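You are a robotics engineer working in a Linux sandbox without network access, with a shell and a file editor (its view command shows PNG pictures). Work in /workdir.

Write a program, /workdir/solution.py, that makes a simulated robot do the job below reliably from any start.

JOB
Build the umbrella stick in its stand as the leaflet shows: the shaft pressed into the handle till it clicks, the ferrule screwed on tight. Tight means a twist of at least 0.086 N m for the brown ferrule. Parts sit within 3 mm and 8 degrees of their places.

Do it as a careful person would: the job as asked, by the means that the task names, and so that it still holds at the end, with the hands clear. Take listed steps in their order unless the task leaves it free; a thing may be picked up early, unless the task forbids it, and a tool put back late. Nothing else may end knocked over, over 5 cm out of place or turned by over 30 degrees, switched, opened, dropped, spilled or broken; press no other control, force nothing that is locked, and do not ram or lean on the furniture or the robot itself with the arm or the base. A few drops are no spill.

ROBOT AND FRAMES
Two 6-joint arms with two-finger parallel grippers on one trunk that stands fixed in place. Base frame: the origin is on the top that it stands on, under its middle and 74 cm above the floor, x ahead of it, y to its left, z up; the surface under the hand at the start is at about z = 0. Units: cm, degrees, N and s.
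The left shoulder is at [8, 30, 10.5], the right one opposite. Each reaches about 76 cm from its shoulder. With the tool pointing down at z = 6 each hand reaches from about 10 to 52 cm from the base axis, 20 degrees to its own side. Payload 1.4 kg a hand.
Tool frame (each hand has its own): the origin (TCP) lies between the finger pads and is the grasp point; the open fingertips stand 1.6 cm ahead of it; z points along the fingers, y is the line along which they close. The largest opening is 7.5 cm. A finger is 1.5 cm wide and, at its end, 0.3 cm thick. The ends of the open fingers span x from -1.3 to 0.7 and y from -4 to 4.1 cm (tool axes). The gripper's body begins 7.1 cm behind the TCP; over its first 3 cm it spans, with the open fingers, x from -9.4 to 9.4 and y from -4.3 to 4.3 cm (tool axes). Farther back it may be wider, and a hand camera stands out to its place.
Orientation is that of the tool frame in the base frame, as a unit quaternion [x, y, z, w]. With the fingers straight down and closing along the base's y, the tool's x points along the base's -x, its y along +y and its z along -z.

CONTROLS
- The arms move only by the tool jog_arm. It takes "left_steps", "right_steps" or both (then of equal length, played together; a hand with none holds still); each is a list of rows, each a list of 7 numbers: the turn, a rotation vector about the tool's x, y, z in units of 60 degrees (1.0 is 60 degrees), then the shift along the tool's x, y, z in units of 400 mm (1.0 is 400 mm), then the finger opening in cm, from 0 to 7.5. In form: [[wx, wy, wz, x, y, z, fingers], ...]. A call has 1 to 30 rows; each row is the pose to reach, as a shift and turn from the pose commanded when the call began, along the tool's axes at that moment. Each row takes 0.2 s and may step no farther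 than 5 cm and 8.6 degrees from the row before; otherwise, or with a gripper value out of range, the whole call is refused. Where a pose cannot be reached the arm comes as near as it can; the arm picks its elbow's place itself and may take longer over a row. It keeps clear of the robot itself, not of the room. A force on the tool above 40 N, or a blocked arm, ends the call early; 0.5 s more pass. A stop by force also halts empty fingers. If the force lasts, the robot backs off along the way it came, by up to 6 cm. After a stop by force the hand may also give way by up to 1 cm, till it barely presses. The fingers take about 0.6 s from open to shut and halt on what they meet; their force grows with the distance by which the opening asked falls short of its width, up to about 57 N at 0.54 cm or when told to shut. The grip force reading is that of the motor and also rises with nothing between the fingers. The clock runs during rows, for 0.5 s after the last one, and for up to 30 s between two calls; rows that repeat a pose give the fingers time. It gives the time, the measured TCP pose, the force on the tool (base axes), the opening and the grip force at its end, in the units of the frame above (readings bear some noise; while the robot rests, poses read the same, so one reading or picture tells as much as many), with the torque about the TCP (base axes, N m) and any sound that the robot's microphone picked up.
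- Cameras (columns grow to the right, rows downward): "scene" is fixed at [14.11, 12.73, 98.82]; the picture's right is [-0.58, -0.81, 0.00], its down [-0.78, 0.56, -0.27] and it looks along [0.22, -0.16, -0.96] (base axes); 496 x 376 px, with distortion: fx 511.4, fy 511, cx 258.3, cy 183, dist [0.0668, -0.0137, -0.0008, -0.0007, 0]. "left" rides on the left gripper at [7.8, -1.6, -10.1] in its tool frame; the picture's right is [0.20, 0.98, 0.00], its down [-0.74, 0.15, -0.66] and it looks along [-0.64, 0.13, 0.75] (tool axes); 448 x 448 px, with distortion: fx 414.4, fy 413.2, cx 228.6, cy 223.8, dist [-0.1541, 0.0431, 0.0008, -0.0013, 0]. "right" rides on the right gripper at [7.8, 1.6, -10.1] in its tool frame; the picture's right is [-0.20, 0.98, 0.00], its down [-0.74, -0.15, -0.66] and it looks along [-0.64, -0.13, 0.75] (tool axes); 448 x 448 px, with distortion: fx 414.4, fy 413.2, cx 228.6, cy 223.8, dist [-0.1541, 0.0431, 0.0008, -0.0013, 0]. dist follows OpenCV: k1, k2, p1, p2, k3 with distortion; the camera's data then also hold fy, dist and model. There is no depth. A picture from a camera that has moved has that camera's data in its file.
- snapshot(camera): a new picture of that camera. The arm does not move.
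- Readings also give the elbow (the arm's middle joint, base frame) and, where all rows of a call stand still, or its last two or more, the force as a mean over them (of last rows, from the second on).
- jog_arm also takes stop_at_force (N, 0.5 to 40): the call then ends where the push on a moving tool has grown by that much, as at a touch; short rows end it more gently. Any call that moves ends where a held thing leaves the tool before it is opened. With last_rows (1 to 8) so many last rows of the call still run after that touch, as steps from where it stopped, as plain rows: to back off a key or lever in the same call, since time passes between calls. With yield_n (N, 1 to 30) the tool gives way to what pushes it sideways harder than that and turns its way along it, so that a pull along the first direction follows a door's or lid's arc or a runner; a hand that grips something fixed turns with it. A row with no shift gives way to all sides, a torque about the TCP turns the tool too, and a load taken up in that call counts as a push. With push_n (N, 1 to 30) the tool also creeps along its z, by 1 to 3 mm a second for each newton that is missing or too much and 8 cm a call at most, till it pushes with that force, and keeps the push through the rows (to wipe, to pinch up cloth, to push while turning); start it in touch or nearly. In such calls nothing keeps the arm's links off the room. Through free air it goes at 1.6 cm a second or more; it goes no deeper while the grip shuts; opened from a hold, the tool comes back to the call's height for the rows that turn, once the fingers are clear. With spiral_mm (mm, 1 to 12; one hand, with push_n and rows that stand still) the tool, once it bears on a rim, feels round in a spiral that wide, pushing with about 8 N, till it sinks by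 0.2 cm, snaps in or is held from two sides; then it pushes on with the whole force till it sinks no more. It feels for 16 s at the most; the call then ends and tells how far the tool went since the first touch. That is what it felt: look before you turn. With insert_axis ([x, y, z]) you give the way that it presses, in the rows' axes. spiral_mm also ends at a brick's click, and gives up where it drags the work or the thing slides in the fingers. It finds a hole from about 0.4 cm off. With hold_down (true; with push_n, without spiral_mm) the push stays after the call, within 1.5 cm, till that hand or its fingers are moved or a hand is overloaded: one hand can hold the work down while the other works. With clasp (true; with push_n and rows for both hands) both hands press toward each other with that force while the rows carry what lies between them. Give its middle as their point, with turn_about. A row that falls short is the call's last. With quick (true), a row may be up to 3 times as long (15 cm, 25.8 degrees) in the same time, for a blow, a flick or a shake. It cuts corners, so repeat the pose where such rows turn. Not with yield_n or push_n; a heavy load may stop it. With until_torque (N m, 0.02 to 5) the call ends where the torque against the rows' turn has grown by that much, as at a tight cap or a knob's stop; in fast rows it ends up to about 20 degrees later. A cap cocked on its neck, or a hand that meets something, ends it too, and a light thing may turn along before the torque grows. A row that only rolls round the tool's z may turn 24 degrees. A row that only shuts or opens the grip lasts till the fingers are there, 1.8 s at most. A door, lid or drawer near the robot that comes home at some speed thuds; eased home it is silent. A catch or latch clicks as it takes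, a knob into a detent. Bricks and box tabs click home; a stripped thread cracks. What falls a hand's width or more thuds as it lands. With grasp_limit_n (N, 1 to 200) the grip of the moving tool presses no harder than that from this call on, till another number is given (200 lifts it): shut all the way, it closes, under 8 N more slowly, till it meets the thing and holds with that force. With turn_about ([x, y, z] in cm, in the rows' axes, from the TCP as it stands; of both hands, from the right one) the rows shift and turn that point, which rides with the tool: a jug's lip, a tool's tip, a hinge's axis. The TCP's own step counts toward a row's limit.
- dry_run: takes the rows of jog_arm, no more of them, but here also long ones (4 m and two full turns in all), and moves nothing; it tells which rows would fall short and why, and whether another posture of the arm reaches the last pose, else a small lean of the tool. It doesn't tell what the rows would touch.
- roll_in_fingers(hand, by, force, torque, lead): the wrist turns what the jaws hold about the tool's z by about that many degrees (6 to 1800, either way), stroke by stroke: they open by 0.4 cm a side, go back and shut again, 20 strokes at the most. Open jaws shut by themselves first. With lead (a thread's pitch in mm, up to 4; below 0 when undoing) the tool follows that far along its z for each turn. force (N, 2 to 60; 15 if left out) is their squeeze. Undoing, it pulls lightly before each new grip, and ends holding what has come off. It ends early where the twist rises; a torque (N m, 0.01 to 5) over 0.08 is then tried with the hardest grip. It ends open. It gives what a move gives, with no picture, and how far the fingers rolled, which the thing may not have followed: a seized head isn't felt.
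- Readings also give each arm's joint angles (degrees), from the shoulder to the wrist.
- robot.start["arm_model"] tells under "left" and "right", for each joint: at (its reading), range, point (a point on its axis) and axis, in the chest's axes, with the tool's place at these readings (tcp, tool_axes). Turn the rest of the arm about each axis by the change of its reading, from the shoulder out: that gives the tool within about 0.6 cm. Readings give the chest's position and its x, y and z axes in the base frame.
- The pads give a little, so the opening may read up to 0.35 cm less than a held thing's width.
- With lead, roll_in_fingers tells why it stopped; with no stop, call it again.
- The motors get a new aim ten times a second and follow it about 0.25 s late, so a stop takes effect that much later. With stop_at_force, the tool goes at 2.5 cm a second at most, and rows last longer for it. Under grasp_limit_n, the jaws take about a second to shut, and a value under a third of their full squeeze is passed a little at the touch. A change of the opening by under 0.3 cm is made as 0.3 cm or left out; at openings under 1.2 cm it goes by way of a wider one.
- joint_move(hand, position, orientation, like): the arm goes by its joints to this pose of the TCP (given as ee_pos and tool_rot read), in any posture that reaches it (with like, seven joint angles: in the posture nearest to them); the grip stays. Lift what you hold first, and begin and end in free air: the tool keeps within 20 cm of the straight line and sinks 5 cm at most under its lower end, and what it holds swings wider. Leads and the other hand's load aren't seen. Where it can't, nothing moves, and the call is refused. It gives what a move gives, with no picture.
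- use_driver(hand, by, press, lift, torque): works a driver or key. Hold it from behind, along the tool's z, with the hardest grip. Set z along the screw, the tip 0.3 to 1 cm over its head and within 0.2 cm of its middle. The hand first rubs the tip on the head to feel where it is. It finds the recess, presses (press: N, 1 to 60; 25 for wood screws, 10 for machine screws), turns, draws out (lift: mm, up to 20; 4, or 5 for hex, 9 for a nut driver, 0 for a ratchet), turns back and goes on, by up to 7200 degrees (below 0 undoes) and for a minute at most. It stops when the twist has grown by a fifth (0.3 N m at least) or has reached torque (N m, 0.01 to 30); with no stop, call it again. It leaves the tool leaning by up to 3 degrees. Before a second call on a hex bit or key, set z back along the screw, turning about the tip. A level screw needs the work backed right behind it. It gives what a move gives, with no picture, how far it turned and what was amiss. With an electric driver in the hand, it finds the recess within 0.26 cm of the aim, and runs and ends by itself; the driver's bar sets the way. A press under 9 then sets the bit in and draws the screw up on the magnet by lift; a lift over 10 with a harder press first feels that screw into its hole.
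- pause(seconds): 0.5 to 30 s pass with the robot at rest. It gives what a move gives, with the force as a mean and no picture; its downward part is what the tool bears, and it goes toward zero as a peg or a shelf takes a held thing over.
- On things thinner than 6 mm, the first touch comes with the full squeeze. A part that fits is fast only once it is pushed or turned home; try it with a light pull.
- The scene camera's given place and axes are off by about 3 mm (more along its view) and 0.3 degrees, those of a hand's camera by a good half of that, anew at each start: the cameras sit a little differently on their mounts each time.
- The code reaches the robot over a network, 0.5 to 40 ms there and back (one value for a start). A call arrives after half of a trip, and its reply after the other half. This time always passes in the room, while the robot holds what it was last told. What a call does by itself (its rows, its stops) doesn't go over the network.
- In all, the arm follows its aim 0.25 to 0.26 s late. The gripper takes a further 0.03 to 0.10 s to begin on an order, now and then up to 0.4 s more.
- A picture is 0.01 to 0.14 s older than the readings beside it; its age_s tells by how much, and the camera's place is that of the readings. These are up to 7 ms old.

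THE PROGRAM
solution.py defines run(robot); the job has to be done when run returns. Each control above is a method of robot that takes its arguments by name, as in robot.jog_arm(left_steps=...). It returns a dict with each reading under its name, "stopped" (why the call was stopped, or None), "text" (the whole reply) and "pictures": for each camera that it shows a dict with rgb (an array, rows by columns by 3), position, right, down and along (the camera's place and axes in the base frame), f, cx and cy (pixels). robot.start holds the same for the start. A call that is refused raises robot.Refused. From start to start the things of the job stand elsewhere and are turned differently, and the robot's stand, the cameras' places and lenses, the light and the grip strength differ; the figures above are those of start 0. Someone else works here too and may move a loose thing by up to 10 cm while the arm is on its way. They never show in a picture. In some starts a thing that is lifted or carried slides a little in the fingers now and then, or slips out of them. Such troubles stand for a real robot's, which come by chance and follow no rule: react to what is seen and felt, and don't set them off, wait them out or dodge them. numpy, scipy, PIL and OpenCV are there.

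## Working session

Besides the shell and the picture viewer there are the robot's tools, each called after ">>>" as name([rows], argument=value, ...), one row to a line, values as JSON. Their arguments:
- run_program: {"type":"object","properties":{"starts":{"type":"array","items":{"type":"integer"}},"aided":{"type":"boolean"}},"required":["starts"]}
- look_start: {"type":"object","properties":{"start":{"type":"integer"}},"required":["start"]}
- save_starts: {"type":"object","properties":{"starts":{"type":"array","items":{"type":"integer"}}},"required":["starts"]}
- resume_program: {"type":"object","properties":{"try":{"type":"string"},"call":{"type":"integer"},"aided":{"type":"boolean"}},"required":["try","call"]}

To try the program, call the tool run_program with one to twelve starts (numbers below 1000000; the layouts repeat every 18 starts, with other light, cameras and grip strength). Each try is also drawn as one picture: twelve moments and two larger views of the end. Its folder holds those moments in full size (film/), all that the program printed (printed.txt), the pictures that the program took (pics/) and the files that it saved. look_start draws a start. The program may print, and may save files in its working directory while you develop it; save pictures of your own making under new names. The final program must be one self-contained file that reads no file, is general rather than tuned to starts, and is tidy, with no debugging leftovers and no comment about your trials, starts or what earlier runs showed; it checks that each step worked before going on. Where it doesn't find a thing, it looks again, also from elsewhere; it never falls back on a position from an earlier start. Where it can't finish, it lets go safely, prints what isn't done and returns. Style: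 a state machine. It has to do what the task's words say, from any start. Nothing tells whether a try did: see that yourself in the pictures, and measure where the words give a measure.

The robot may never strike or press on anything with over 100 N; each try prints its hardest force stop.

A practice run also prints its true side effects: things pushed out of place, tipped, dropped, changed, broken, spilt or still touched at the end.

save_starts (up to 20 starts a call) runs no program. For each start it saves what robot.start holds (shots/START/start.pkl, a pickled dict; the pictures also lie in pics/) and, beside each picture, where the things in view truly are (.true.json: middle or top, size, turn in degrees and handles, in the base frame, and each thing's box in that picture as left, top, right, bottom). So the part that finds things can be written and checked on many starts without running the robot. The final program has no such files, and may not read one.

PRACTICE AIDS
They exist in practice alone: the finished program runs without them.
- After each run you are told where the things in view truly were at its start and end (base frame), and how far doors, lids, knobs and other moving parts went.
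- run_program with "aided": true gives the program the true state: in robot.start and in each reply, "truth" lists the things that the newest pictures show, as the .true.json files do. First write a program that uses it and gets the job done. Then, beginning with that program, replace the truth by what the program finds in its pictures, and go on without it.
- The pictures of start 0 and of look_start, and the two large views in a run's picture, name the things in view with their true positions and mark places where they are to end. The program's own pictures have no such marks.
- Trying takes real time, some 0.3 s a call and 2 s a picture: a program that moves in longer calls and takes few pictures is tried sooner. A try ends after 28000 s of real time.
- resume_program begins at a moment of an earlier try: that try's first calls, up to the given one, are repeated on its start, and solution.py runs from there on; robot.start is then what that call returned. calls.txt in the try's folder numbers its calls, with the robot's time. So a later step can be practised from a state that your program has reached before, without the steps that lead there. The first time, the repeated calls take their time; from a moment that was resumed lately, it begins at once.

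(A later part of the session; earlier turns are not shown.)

```bash
cd /workdir && wc -l src/*.py && cat src/a_base.py
```

```text
   240 src/a_base.py
   132 src/b_shapes.py
   346 src/c_motion.py
   121 src/d_calib.py
   139 src/e_fit.py
   298 src/f_find.py
   339 src/g_bench.py
   172 src/h_plan.py
   529 src/i_job.py
    66 src/y_debug.py
  2382 total
"""Builds the umbrella stick in its stand.

Lengths are in cm and angles in degrees. A pose is a 4 x 4 matrix; a part's own frame lies in the
middle of its foot, with z up its axis.
"""
import collections
import enum
import functools
import itertools
import time, pickle  #DBG

import cv2
import numpy as np
from scipy.spatial.transform import Rotation

rad, deg = np.radians, np.degrees
norm = np.linalg.norm
UP = np.array([0.0, 0.0, 1.0])


class Trouble(Exception):
    """A step did not work; the state machine decides what to try next."""


# ---------------------------------------------------------------------------------- geometry

def unit(v):
    v = np.asarray(v, float)
    return v / np.maximum(norm(v, axis=-1, keepdims=True), 1e-12)


def spin(axis, angle):
    """Rotation matrices about the x (0), y (1) or z (2) axis."""
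    angle = rad(np.asarray(angle, float))
    i, j = (axis + 1) % 3, (axis + 2) % 3
    m = np.zeros(angle.shape + (3, 3))
    m[..., axis, axis] = 1
    m[..., i, i] = m[..., j, j] = np.cos(angle)
    m[..., j, i] = np.sin(angle)
    m[..., i, j] = -m[..., j, i]
    return m


def turn(vector):
    return cv2.Rodrigues(rad(np.asarray(vector, float)))[0]


def turn_of(matrix):
    return deg(Rotation.from_matrix(matrix).as_rotvec())


def angle_between(a, b):
    return deg(np.arctan2(norm(np.cross(a, b)), np.dot(a, b)))


def swing(a, b):
    """The shortest rotation that takes direction a to direction b."""
    axis = np.cross(a, b)
    if norm(axis) < 1e-9:
        axis = np.cross(a, [0.6, 0.8, 0.0])
    return turn(unit(axis) * angle_between(a, b))


def heading(v):
    return deg(np.arctan2(v[1], v[0]))


def wrap(angle, period=360.0):
    return (angle + period / 2) % period - period / 2


def pose(position=(0, 0, 0), rotation=np.eye(3)):
    m = np.eye(4)
    m[:3, :3], m[:3, 3] = rotation, position
    return m


def inverse(m):
    return pose(-m[:3, :3].T @ m[:3, 3], m[:3, :3].T)


def carry(m, points):
    return np.asarray(points, float) @ m[:3, :3].T + m[:3, 3]


def moved(m, shift=(0, 0, 0), rotation=np.eye(3), about=None):
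    """The pose after a turn about a point (its own origin by default) and a shift, in base axes."""
    about = m[:3, 3] if about is None else about
    return pose(about + rotation @ (m[:3, 3] - about) + shift, rotation @ m[:3, :3])


def blend(a, b, share):
    return moved(a, (b[:3, 3] - a[:3, 3]) * share, turn(turn_of(b[:3, :3] @ a[:3, :3].T) * share))


def leaning(azimuth, lean):
    """Tool axes with the fingers leaning from straight down toward an azimuth, closing level."""
    return spin(2, azimuth) @ spin(1, 180 - lean)


# -------------------------------------------------------------------------------- kinematics

SHOULDER, UPPER_ARM, FOREARM, WRIST, HAND = 2.0, 26.4, (-6.0, 0.0, 24.5), 7.4, (4.4, 0.0, 16.62)
FLEX = np.array([0.0, 0.045, 0.09, 0.3, 1.1, 0.0])      # degrees per N m of the arm's own weight
PLAY = np.array([0.16, 0.05, 0.04, 0.055, 0.08, 0.1])   # between motor and link, either way


class Chain:
    """One arm's joints; the motors' angles differ from the links' by offsets and by flex."""

    def __init__(self, hand, start):
        model = start["arm_model"][hand]
        self.side = 1 if hand == "right" else -1
        self.base = np.round(np.add(start["chest position"], [*model["point"][0][:2], 0]), 1)
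        self.low, self.high = np.delete(np.array(model["range"]), 2, 0).T
        self.offset, self.footing = np.zeros(6), np.eye(3)

    def frames(self, q):
        """Tool poses, joint pivots and joint axes for link angles (..., 6)."""
        q, s = np.asarray(q, float), self.side
        r1 = self.footing @ spin(2, s * q[..., 0])
        r2 = r1 @ spin(1, q[..., 1])
        r3 = r2 @ spin(1, q[..., 2])
        r4 = r3 @ spin(1, q[..., 3])
        r6 = r4 @ spin(0, s * (q[..., 4] - 90)) @ spin(2, s * q[..., 5])
        p2 = self.base + r1[..., 0] * SHOULDER
        p3 = p2 + r2[..., 2] * UPPER_ARM
        p4 = p3 + r3 @ FOREARM
        p5 = p4 + r4[..., 2] * WRIST
        tool = np.zeros(q.shape[:-1] + (4, 4))
        tool[..., :3, :3], tool[..., :3, 3], tool[..., 3, 3] = r6, p5 + r6 @ HAND, 1
        pivots = np.stack([self.base + 0 * p2, p2, p3, p4, p5, p5], -2)
        axes = np.stack([s * r1[..., 2], r1[..., 1], r1[..., 1], r1[..., 1], s * r4[..., 0], s * r6[..., 2]], -2)
        return tool, pivots, axes

    def twists(self, q, point):
        """Shift of a point of the hand, and the hand's turn, per degree of each joint (6 x 6)."""
        _, pivots, axes = self.frames(q)
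        return np.vstack([rad(np.cross(axes, point - pivots)).T, axes.T])

    def solve(self, tool):
        """Link angles for a tool pose, or None if it is too far away."""
        w = (tool[:3, 3] - tool[:3, :3] @ HAND - self.base) @ self.footing
        m = spin(2, -heading(w)) @ self.footing.T @ tool[:3, :3]
        pitch = wrap(deg(np.arctan2(m[0, 2], m[2, 2])) - 130) + 130
        x = np.hypot(w[0], w[1]) - SHOULDER - WRIST * np.sin(rad(pitch))
        z = w[2] - WRIST * np.cos(rad(pitch))
        length = norm(FOREARM)
        cosine = (x * x + z * z - UPPER_ARM ** 2 - length ** 2) / (2 * UPPER_ARM * length)
        if abs(cosine) > 1:
            return None
        bend = np.arccos(cosine)
        q2 = deg(np.arctan2(x, z) - np.arctan2(length * np.sin(bend), UPPER_ARM + length * cosine))
        q3 = deg(bend - np.arctan2(FOREARM[0], FOREARM[2]))
        q5 = 90 - self.side * deg(np.arcsin(np.clip(m[1, 2], -1, 1)))
        return np.array([self.side * heading(w), q2, q3, pitch - q2 - q3, q5, self.side * heading(m[1, 1::-1])])

    def sag(self, q):
        tool, p, axes = self.frames(q)
        weights = np.array([0.0, 1.3, 1.0, 0.45, 0.4, 0.6]) * 0.0981
        centres = np.array([p[0], (p[1] + p[2]) / 2, (p[2] + p[3]) / 2, 0.4 * p[3] + 0.6 * p[4], p[4],
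                            p[4] + 7 * tool[:3, 2]])
        levers = np.array([weights[j:] @ (centres[j:] - p[j]) for j in range(6)])
        return FLEX * np.sum(axes * np.cross(levers, -UP), 1)

    def links(self, motors):
        return motors + self.offset + self.sag(motors)

    def tool(self, motors):
        return self.frames(self.links(motors))[0]

    def motors(self, tool, margin=2.0):
        """Motor angles for a true tool pose, or None if it is out of reach."""
        q = self.solve(tool)
        if q is None:
            return None
        q = q - self.offset - self.sag(q - self.offset)
        return q if self.room(q) >= margin else None

    def room(self, q):
        """How far the joints are from their limits and the elbow from being straight."""
        return min((q - self.low).min(), (self.high - q).min(), q[2] - 12)


# ----------------------------------------------------------------------------------- cameras

class View:
    """A picture with its lens and the pose of its camera."""

    def __init__(self, picture):
        self.rgb = np.ascontiguousarray(picture["rgb"], np.uint8)
        self.height, self.width = self.rgb.shape[:2]
        self.focal = np.array([picture["f"], picture.get("fy", picture["f"])])
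        self.centre = np.array([picture["cx"], picture["cy"]]) - 0.5
        self.lens = np.array(picture.get("dist", np.zeros(5)), float)
        axes = np.array([picture["right"], picture["down"], picture["along"]]).T
        self.pose = pose(picture["position"], Rotation.from_matrix(axes).as_matrix())
        self.arm, self.tools, self.openings, self.balls = None, {}, {}, []
        self.tint = np.zeros(3)

    def correct(self, change):
        """Shifts and turns the camera, and with it the hand that it rides on."""
        before, self.pose = self.pose, moved(self.pose, change[:3], turn(change[3:]))
        if self.arm:
            self.tools[self.arm.hand] = self.pose @ inverse(before) @ self.tools[self.arm.hand]

    @property
    def eye(self):
        return self.pose[:3, 3]

    def project(self, points):
        p = (np.asarray(points, float) - self.eye) @ self.pose[:3, :3]
        depth = np.maximum(p[..., 2], 0.01)
        x, y = np.clip(p[..., 0] / depth, -1.2, 1.2), np.clip(p[..., 1] / depth, -1.2, 1.2)
        k1, k2, p1, p2, k3 = self.lens
        r = x * x + y * y
        gain = 1 + r * (k1 + r * (k2 + r * k3))
        bent = [x * gain + 2 * p1 * x * y + p2 * (r + 2 * x * x), y * gain + p1 * (r + 2 * y * y) + 2 * p2 * x * y]
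        return np.stack(bent, -1) * self.focal + self.centre

    def rays(self, pixels):
        """Unit directions of pixels in the camera's own axes."""
        matrix = np.array([[self.focal[0], 0, self.centre[0]], [0, self.focal[1], self.centre[1]], [0, 0, 1]])
        flat = cv2.undistortPoints(np.asarray(pixels, float).reshape(-1, 1, 2), matrix, self.lens)[:, 0]
        return unit(np.c_[flat, np.ones(len(flat))])

    def on_level(self, pixels, z):
        rays = self.rays(pixels) @ self.pose[:3, :3].T
        return self.eye + rays * ((z - self.eye[2]) / np.minimum(rays[:, 2], -1e-3))[:, None]

    def inside(self, pixels, border=3):
        return np.all((pixels >= border) & (pixels <= np.array([self.width, self.height]) - 1 - border), -1)


def sample(image, pixels):
    """Bilinear values of an image at pixels (..., 2)."""
    flat = np.asarray(pixels, np.float32).reshape(-1, 2)
    grid = np.resize(flat, (len(flat) // 1024 + 1, 1024, 2)) if len(flat) else np.zeros((1, 1024, 2), np.float32)
    values = cv2.remap(image, grid, None, cv2.INTER_LINEAR, borderMode=cv2.BORDER_REPLICATE)
    return values.reshape((-1,) + image.shape[2:])[:len(flat)].reshape(np.shape(pixels)[:-1] + image.shape[2:])
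```

```bash
cd /workdir && cat src/g_bench.py
```

```text
# ------------------------------------------------------------------------ what lies on the table

PEGS = np.array([(x, y, 0.9) for x in (-6.5, 0, 6.5) for y in (-3, 3)])
BOARDS = ("board 1", "board 2")
DISCS = ("washer", "rosette", "cap")
SEARCH_ORDER = ("handle", "rosette", "washer", "cup", "ferrule", "cap", "runner", "notch", "sleeve", "spring")
LIKENESS = collections.defaultdict(lambda: 0.35, handle=0.25, ferrule=0.22)      # score from which a part counts as found

# Where the tool waits out of the scene camera's sight: x, y toward its own side, z, azimuth inward, lean.
PARKING = [(22, 44, 26, -42, 30), (34, -8, 27, 40, 45), (10, 66, 27, -86, 48)]


def footprint(thing):
    """The upright obstacles that cover a thing."""
    place, points = thing.place, carry(thing.place, thing.shape.points)
    top = points[:, 2].max()
    if thing.name == "stand":
        return [prism(place, (4.2, 5.0), top=0.9), prism(place, (2.34, 2.34), top=top)]
    if thing.name == "board":
        return [prism(place, (10, 6.25), top=top)] + [prism(pose(p), radius=0.4, top=2.2) for p in carry(place, PEGS)]
    centre, size, yaw = cv2.minAreaRect(points[:, :2].astype(np.float32))
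    radius = min(size) / 2 * (1.0 if place[2, 2] > 0.7 and thing.name != "handle" else 0.4)
    return [prism(pose([*centre, 0], spin(2, yaw)), np.array(size) / 2 - radius, radius, top)]


class Bench:
    """The things on the table, and the looking that keeps this knowledge fresh."""

    def __init__(self, rig):
        self.rig = rig
        self.things, self.views, self.scenes, self.tried = {}, [], [], []
        self.clutter = np.zeros((0, 3))

    def note(self, key, thing):
        self.things[key] = thing
        self.rig.obstacles[key] = footprint(thing)

    def forget(self, key):
        self.things.pop(key, None), self.rig.obstacles.pop(key, None)

    @property
    def boards(self):
        return [thing for thing in self.things.values() if thing.name == "board"]

    def support(self, name, point):
        """The height at which a thing rests at a point of the table."""
        for fixture in self.things.values():
            local = carry(inverse(fixture.place), point)[:2]
            if fixture.name == "stand" and np.all(abs(local) < (4.2, 5.0)):
                return 0.8
            if fixture.name == "board" and np.all(abs(local) < (10, 6.25)):
                return 1.9 if name in DISCS and norm(PEGS[:, :2] - local, axis=1).min() < 1.3 else 0.9
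        return 0.0

    def lies_flat(self, thing):
        """Whether a disc lies on something that leaves no room under its rim."""
        if thing.name not in DISCS or tilt_of(thing) > 20 or self.is_mounted(thing):
            return False
        return self.support(thing.name, thing.place[:3, 3]) < 1.5

    def is_mounted(self, thing):
        return bool(norm((thing.place - self.things["stand"].place)[:2, 3]) < 1.5 and tilt_of(thing) < 20)

    def screens(self, name, point):
        """The known things that may hide part of something at a point."""
        return [thing for key, thing in self.things.items()
                if key != name and thing.name != "board" and norm((thing.place[:3, 3] - point)[:2]) < 9]

    def open_table(self, points, margin=0.0):
        """Which points lie in front of the leaflet and beside the robot."""
        free = prism_distance(points * [1, 1, 0], self.rig.obstacles["robot"]).min(1) > margin
        if self.rig.wall is not None:
            local = carry(inverse(self.rig.wall[0]), points * [1, 1, 0])
            free &= (local[:, 2] > margin) | (abs(local[:, 0]) > self.rig.wall[1] - 2)
        return free

    # -- looking

    def parked(self, arm, place=PARKING[0]):
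        x, y, z, azimuth, lean = place
        return arm.chain.motors(pose([x, -arm.chain.side * y, z], leaning(arm.chain.side * azimuth, lean)))

    def is_parked(self, arm):
        return abs(arm.q - self.parked(arm)).max() < 4

    def park(self, arm, place=PARKING[0]):
        self.rig.travel(arm, self.parked(arm, place))

    def covering(self, arm, motors):
        """Balls that cover an arm with room to spare."""
        centres, radii = arm.balls(motors)
        radii[-5:] += (1.0, 2.5, 1.5, 0.5, 0.0)
        return np.vstack([centres[0], arm.chain.base + np.outer([-8, -3, 3], UP)]), np.r_[radii + 0.5, 4.5, 5, 6]

    def scene(self):
        view = self.rig.snapshot()
        view.balls = [self.covering(arm, arm.q) for arm in self.rig.arms]
        return view

    def overview(self, *earlier):
        """Scene pictures that together show as much of the table as can be; what was seen before no longer counts."""
        for arm in self.rig.arms:
            self.park(arm)
        self.views, self.scenes, self.tried = [], [self.scene(), *earlier], []
        grid = np.mgrid[12:52:2, -26:35:2, 0:1].reshape(3, -1).T
        for (k, arm), place in itertools.product(enumerate(self.rig.arms), PARKING[1:]):
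            first = self.scenes[0]
            unseen = grid[shadowed(first, grid, first.balls[k]) & ~np.any([in_sight(view, grid) for view in self.scenes], 0)]
            if np.sum(~shadowed(first, unseen, self.covering(arm, self.parked(arm, place)))) > 15:
                self.park(arm, place)
                self.scenes.append(self.scene())
        for arm in self.rig.arms:
            self.park(arm)

    def vantage(self, arm, point, bearing, lean, distance, partner=None, screens=(), margin=2.0):
        """Motor angles that give a camera a free sight of a point, near a wished bearing, lean and distance."""
        options = np.mgrid[-90:91:15, 0:61:12, 0:10:3, -18:10:9].reshape(4, -1).T
        costs = np.sum(((options - (0, lean, 0, -9)) / (25, 20, 4, 14)) ** 2, 1)
        quads = [carry(thing.place, thing.shape.quads) for thing in screens]
        for (swerve, tilt, extra, dip), cost in zip(options[np.argsort(costs)], np.sort(costs)[:700]):
            camera = pose(rotation=leaning(bearing + swerve, tilt)) @ arm.mount
            eye = point - (distance + extra) * camera[:3, :3] @ spin(0, -dip)[:, 2]
            goal = arm.chain.motors(pose(eye - camera[:3, 3], leaning(bearing + swerve, tilt)), 3.0)
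            if (goal is not None and self.rig.clearance(arm, goal, 4.0, partner=partner) > margin
                    and not (quads and blocked(eye, point[None], np.concatenate(quads))[0])):
                return cost, goal
        return np.inf, None

    def sightings(self, point, count=3):
        """The stored hand pictures that show a point best, from different sides."""
        ring = point + circle(1.5, 0, 6)
        views = [view for view in self.views if norm(view.eye - point) < 38 and view.eye[2] > 0.4 * norm(view.eye - point)
                 and in_sight(view, ring).all()]
        chosen = []
        for view in sorted(views, key=lambda view: norm(view.eye - point)):
            if all(angle_between(view.eye - point, other.eye - point) > 18 for other in chosen):
                chosen.append(view)
        return chosen[:count]

    def look(self, point, distance=22.0, lean=5):
        """Takes one more hand picture of a point, from a new side."""
        taken = [heading(point - view.eye) for view in self.sightings(point, 9)]
        taken += [bearing for spot, bearing in self.tried if norm(spot - point) < 3]
        options = []
        for arm in self.rig.arms:
            radial = heading(point - arm.chain.base)
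            for bearing in radial + np.array([0, -50, 50]):
                if all(abs(wrap(bearing - other)) > 30 for other in taken):
                    cost, goal = self.vantage(arm, point, bearing, lean, distance, self.parked(self.rig.other(arm)))
                    options.append((cost + 2 * self.is_parked(arm) + abs(bearing - radial) / 50, goal, arm, bearing))
        _, goal, arm, bearing = min(options, key=lambda option: option[0], default=[None] * 4)
        if goal is not None:
            self.tried.append((point, bearing))
            self.park(self.rig.other(arm))
            self.rig.travel(arm, goal)
            self.views.append(self.rig.snapshot(arm))
        return goal is not None

    # -- finding

    def find_fixture(self, key):
        """Finds the stand or a peg board in the scene pictures, away from the other fixtures. Returns a score with it."""
        others = [self.things[other].place[:2, 3] for other in ("stand", *BOARDS) if other != key and other in self.things]

        def allowed(points):
            apart = [norm(points[:, :2] - point, axis=1) > 9 for point in others]
            return np.all([points[:, 0] < 50, abs(points[:, 1]) < 32, self.open_table(points, 3.0), *apart], 0)

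        score, thing = find_plate(self.scenes, key.split()[0], allowed)
        self.rig.log("fixture", key, round(score, 2), thing.place[:3, 3], round(heading(thing.place[:3, 0])), len(self.scenes))  #DBG
        fit(self.scenes, {thing: [1, 1, 1e-3, 1e-3, 1e-3, 5]})
        return score, thing

    def find_fixtures(self):
        self.rig.tints["scene"] = table_tint(self.scenes)
        for view in self.scenes:
            view.tint = self.rig.tints["scene"]
        for key in ("stand", *BOARDS):
            score, thing = self.find_fixture(key)
            if score < 0.42:
                raise Trouble(f"the {thing.name} is not to be seen")
            self.note(key, thing)

    def follow_boards(self):
        """Notes where a board that was moved lies now, and moves along what it carries."""
        for key in BOARDS:
            before, (score, now) = self.things[key].place, self.find_fixture(key)
            shift, angle = now.place[:3, 3] - before[:3, 3], wrap(heading(now.place[:3, 0]) - heading(before[:3, 0]), 180)
            if score > 0.75 and (norm(shift) > 0.7 or abs(angle) > 4):
                change = moved(before, shift, spin(2, angle)) @ inverse(before)
                for name, thing in list(self.things.items()):
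                    if np.all(abs(carry(inverse(before), thing.place[:3, 3])[:2]) < (10, 6.25)):
                        self.note(name, thing.at(change @ thing.place))

    def calibrate(self):
        """Learns where the hands and cameras truly are. The shaft may stand anywhere on a board meanwhile."""
        rig, fixtures = self.rig, list(self.things.values())
        rig.obstacles["shaft"] = [prism(board.place, (6.5, 3), 1.0, 18.6) for board in self.boards]
        for arm in rig.arms:
            self.park(rig.other(arm))
            self.views += calibration_tour(rig, arm)
            for fixture in fixtures:
                point = middle_of(fixture)
                goal = self.vantage(arm, point, heading(point - arm.chain.base), 5, 25)[1]
                if goal is not None:
                    rig.travel(arm, goal)
                    self.views.append(rig.snapshot(arm))
        spots = adjust_arms(rig.arms, self.views, match_views(self.views))
        for arm in rig.arms:
            own = [view for view in self.views if view.arm is arm]
            rig.tints[arm.hand] = table_tint(own) * [1, 1, 0]
            for view in own:
                view.tint = rig.tints[arm.hand]
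        change = level_arms(rig.arms, self.views, fixtures)
        rig.log("calibrated", len(self.views), len(spots), [arm.chain.offset for arm in rig.arms], turn_of(change[:3, :3]), [f.place[:2, 3] for f in fixtures])  #DBG
        rig.wall = find_leaflet(carry(change, spots), rig.random)
        for key, fixture in list(self.things.items()):
            self.note(key, fixture)
        view, given = self.scenes[0], self.scenes[0].pose
        fit([view], {view: [0.5, 0.5, 0.5, 0.4, 0.4, 1.5], **{Thing(f.name, f.place): 1e-3 for f in fixtures}},
            spreads=(6, 4, 3, 2, 1.4, 1))
        rig.scene_error = view.pose @ inverse(given) @ rig.scene_error
        for other in self.scenes:
            other.pose = view.pose

    def find_holder(self):
        """Finds the peg in which the shaft stands; returns whether there is one."""
        options = []
        for point in np.vstack([carry(board.place, PEGS) for board in self.boards]):
            holder, shaft = Thing("holder", pose(point)), Thing("shaft", pose(point))
            views = [view for view in self.views + self.scenes if norm(view.eye - point) < 48 or not view.arm]
            options.append((locate(views, holder, (0.3, 0.3, 0.1))[0] * locate(views, shaft, (0.3, 0.3, 0), [holder])[0], point))
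        self.rig.log("holder", np.sqrt(sorted(o[0] for o in options)[::-1][:4]))  #DBG
        for _, point in sorted(options, key=lambda option: -option[0])[:4]:
            holder, shaft = Thing("holder", pose(point)), Thing("shaft", pose(point))
            while len(self.sightings(point + 3 * UP)) < 2 and self.look(point + 3 * UP, 24):
                pass
            views = self.sightings(point + 3 * UP)
            score = locate(views, holder, (0.4, 0.4, 0.2))[0] * locate(views, shaft, (0.4, 0.4, 0), [holder])[0]
            self.rig.log("holder", point, len(views), np.sqrt(score).round(2), holder.place[:3, 3] - point, shaft.place[:3, 3] - point)  #DBG
            if score > 0.2 ** 2:
                self.note("holder", Thing("holder", pose(point)))
                self.note("shaft", shaft)
                return True
        return False

    def hints(self, name, pictures):
        """Places where pictures hint at a part, the likeliest first."""
        claimed = [p for key, thing in self.things.items() if key != name and thing.name != "board"
                   for p in footprint(thing)[-1:]]
        found = []
        for view in pictures:
            def allowed(points):
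                return self.open_table(points) & (prism_distance(points * [1, 1, 0], claimed).min(1) > 0.2) & in_sight(view, points)

            found += hunt(view, name, allowed, self.support, 3 if view.arm else 7)
        distinct = []
        for score, thing in sorted(found, key=lambda option: -option[0]):
            if score > 0.12 and all(norm(middle_of(thing) - point) > 2 for _, point in distinct):
                distinct.append((score, middle_of(thing)))
        return distinct

    def verify(self, name, point, eager):
        """How well a part at a point explains the hand pictures; if eager, takes those that are missing."""
        for _ in range(3):
            if len(self.sightings(point)) >= 2 or not eager or not self.look(point):
                break
        views = self.sightings(point)
        if not views:
            return 0.0, None
        score, thing = examine(views, name, point, self.support, self.screens(name, point))
        self.rig.log("  verify", name, point, len(views), round(score, 2), middle_of(thing), thing.place[:3, 2])  #DBG
        if name == "handle" and score > 0.35 and tilt_of(thing) > 20:
            self.find_hole(thing)
        return score, thing

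    def find_hole(self, handle):
        """Looks at an end of the handle, and turns its frame over if the hole is at the other end than was thought."""
        over = handle.place @ pose(2 * handle.shape.middle, spin(0, 180))
        ends = [place @ pose(2 * handle.shape.middle) for place in (handle.place, over)]
        for _ in range(5):
            options = [(angle_between(view.eye - end[:3, 3], end[:3, 2]), k, view) for k, end in enumerate(ends)
                       for view in self.views if norm(view.eye - end[:3, 3]) < 40 and in_sight(view, carry(end, circle(1, 0, 8))).all()]
            angle, k, view = min(options, key=lambda option: option[0], default=(90, 0, None))
            if angle < 68:
                seen = handle.at(handle.place)
                locate([view], seen, (0.6, 0.6, 0.6))
                face = moved(ends[k], seen.place[:3, 3] - handle.place[:3, 3])
                light = [sample(shades(view), view.project(carry(face, circle(radius, 0))))[:, 2] for radius in (0.1, 0.3, 0.5, 0.9)]
                self.rig.log("hole", k, angle, np.median(light[3]) - np.min(light[:3]))  #DBG
                if (np.median(light[3]) - np.min(light[:3]) > 0.3) == (k == 1):
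                    handle.place = over
                return
            self.look(middle_of(handle), 24, 30)

    def find(self, name, pictures):
        """Looks for a part wherever some pictures hint at it, and notes it if it is there."""
        hints, best, where = self.hints(name, pictures)[:7], 0.0, None
        self.rig.log("hints", name, [(round(float(s), 2), p[:2].round(0)) for s, p in hints])  #DBG
        for likelihood, point in hints:
            if likelihood < 0.9 * best * hints[0][0]:
                break
            score, thing = self.verify(name, point, best < SURE + 0.1)
            if score > best:
                best, where = score, thing
        if where is not None and len(self.sightings(middle_of(where))) < 2:
            best, where = self.verify(name, middle_of(where), True)
        if best > 0.35:
            self.note(name, where)
        return best > 0.35

    def sweep(self, name):
        """Looks for a part with the hands' cameras, patch by patch of the table."""
        for y, xs in zip((0, 16, 30, -16, -30), itertools.cycle([(16, 32, 48), (48, 32, 16)])):
            for x in xs:
                if self.look(np.array([x, y, 1.0]), 30) and self.find(name, self.views[-1:]):
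                    return True
        return False

    def find_clutter(self):
        """Notes whatever else the scene pictures show on the table as low obstacles."""
        (x0, y0), (x1, y1) = WORK_AREA
        grid = np.mgrid[x0:x1:1.5, y0:y1:1.5, 1:2].reshape(3, -1).T
        known = [p for thing in self.things.values() for p in footprint(thing)]
        grid = grid[self.open_table(grid, 1.0) & (prism_distance(grid * [1, 1, 0], known).min(1) > 1.5)]
        taken = np.zeros(len(grid), bool)
        for view in self.scenes:
            pixels, mask = view.project(grid), np.ones((view.height, view.width), np.uint8)
            for thing in self.things.values():
                cv2.fillConvexPoly(mask, cv2.convexHull(view.project(carry(thing.place, thing.shape.points)).astype(np.int32)), 0)
            wood = sample(cv2.blur(layers(view, "table")[..., 3], (3, 3)), pixels)
            taken |= (wood < 0.35) & (sample(cv2.erode(mask, np.ones((7, 7))), pixels) > 0) & in_sight(view, grid)
        self.clutter = grid[taken & (prism_distance(grid * [1, 1, 0], self.rig.obstacles["robot"]).min(1) > 3)]

    def mind_clutter(self, point):
        near = self.clutter[norm(self.clutter - point, axis=1) < 16]
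        self.rig.obstacles["clutter"] = [prism(pose(cell), radius=1.3, top=2.8) for cell in near]
```

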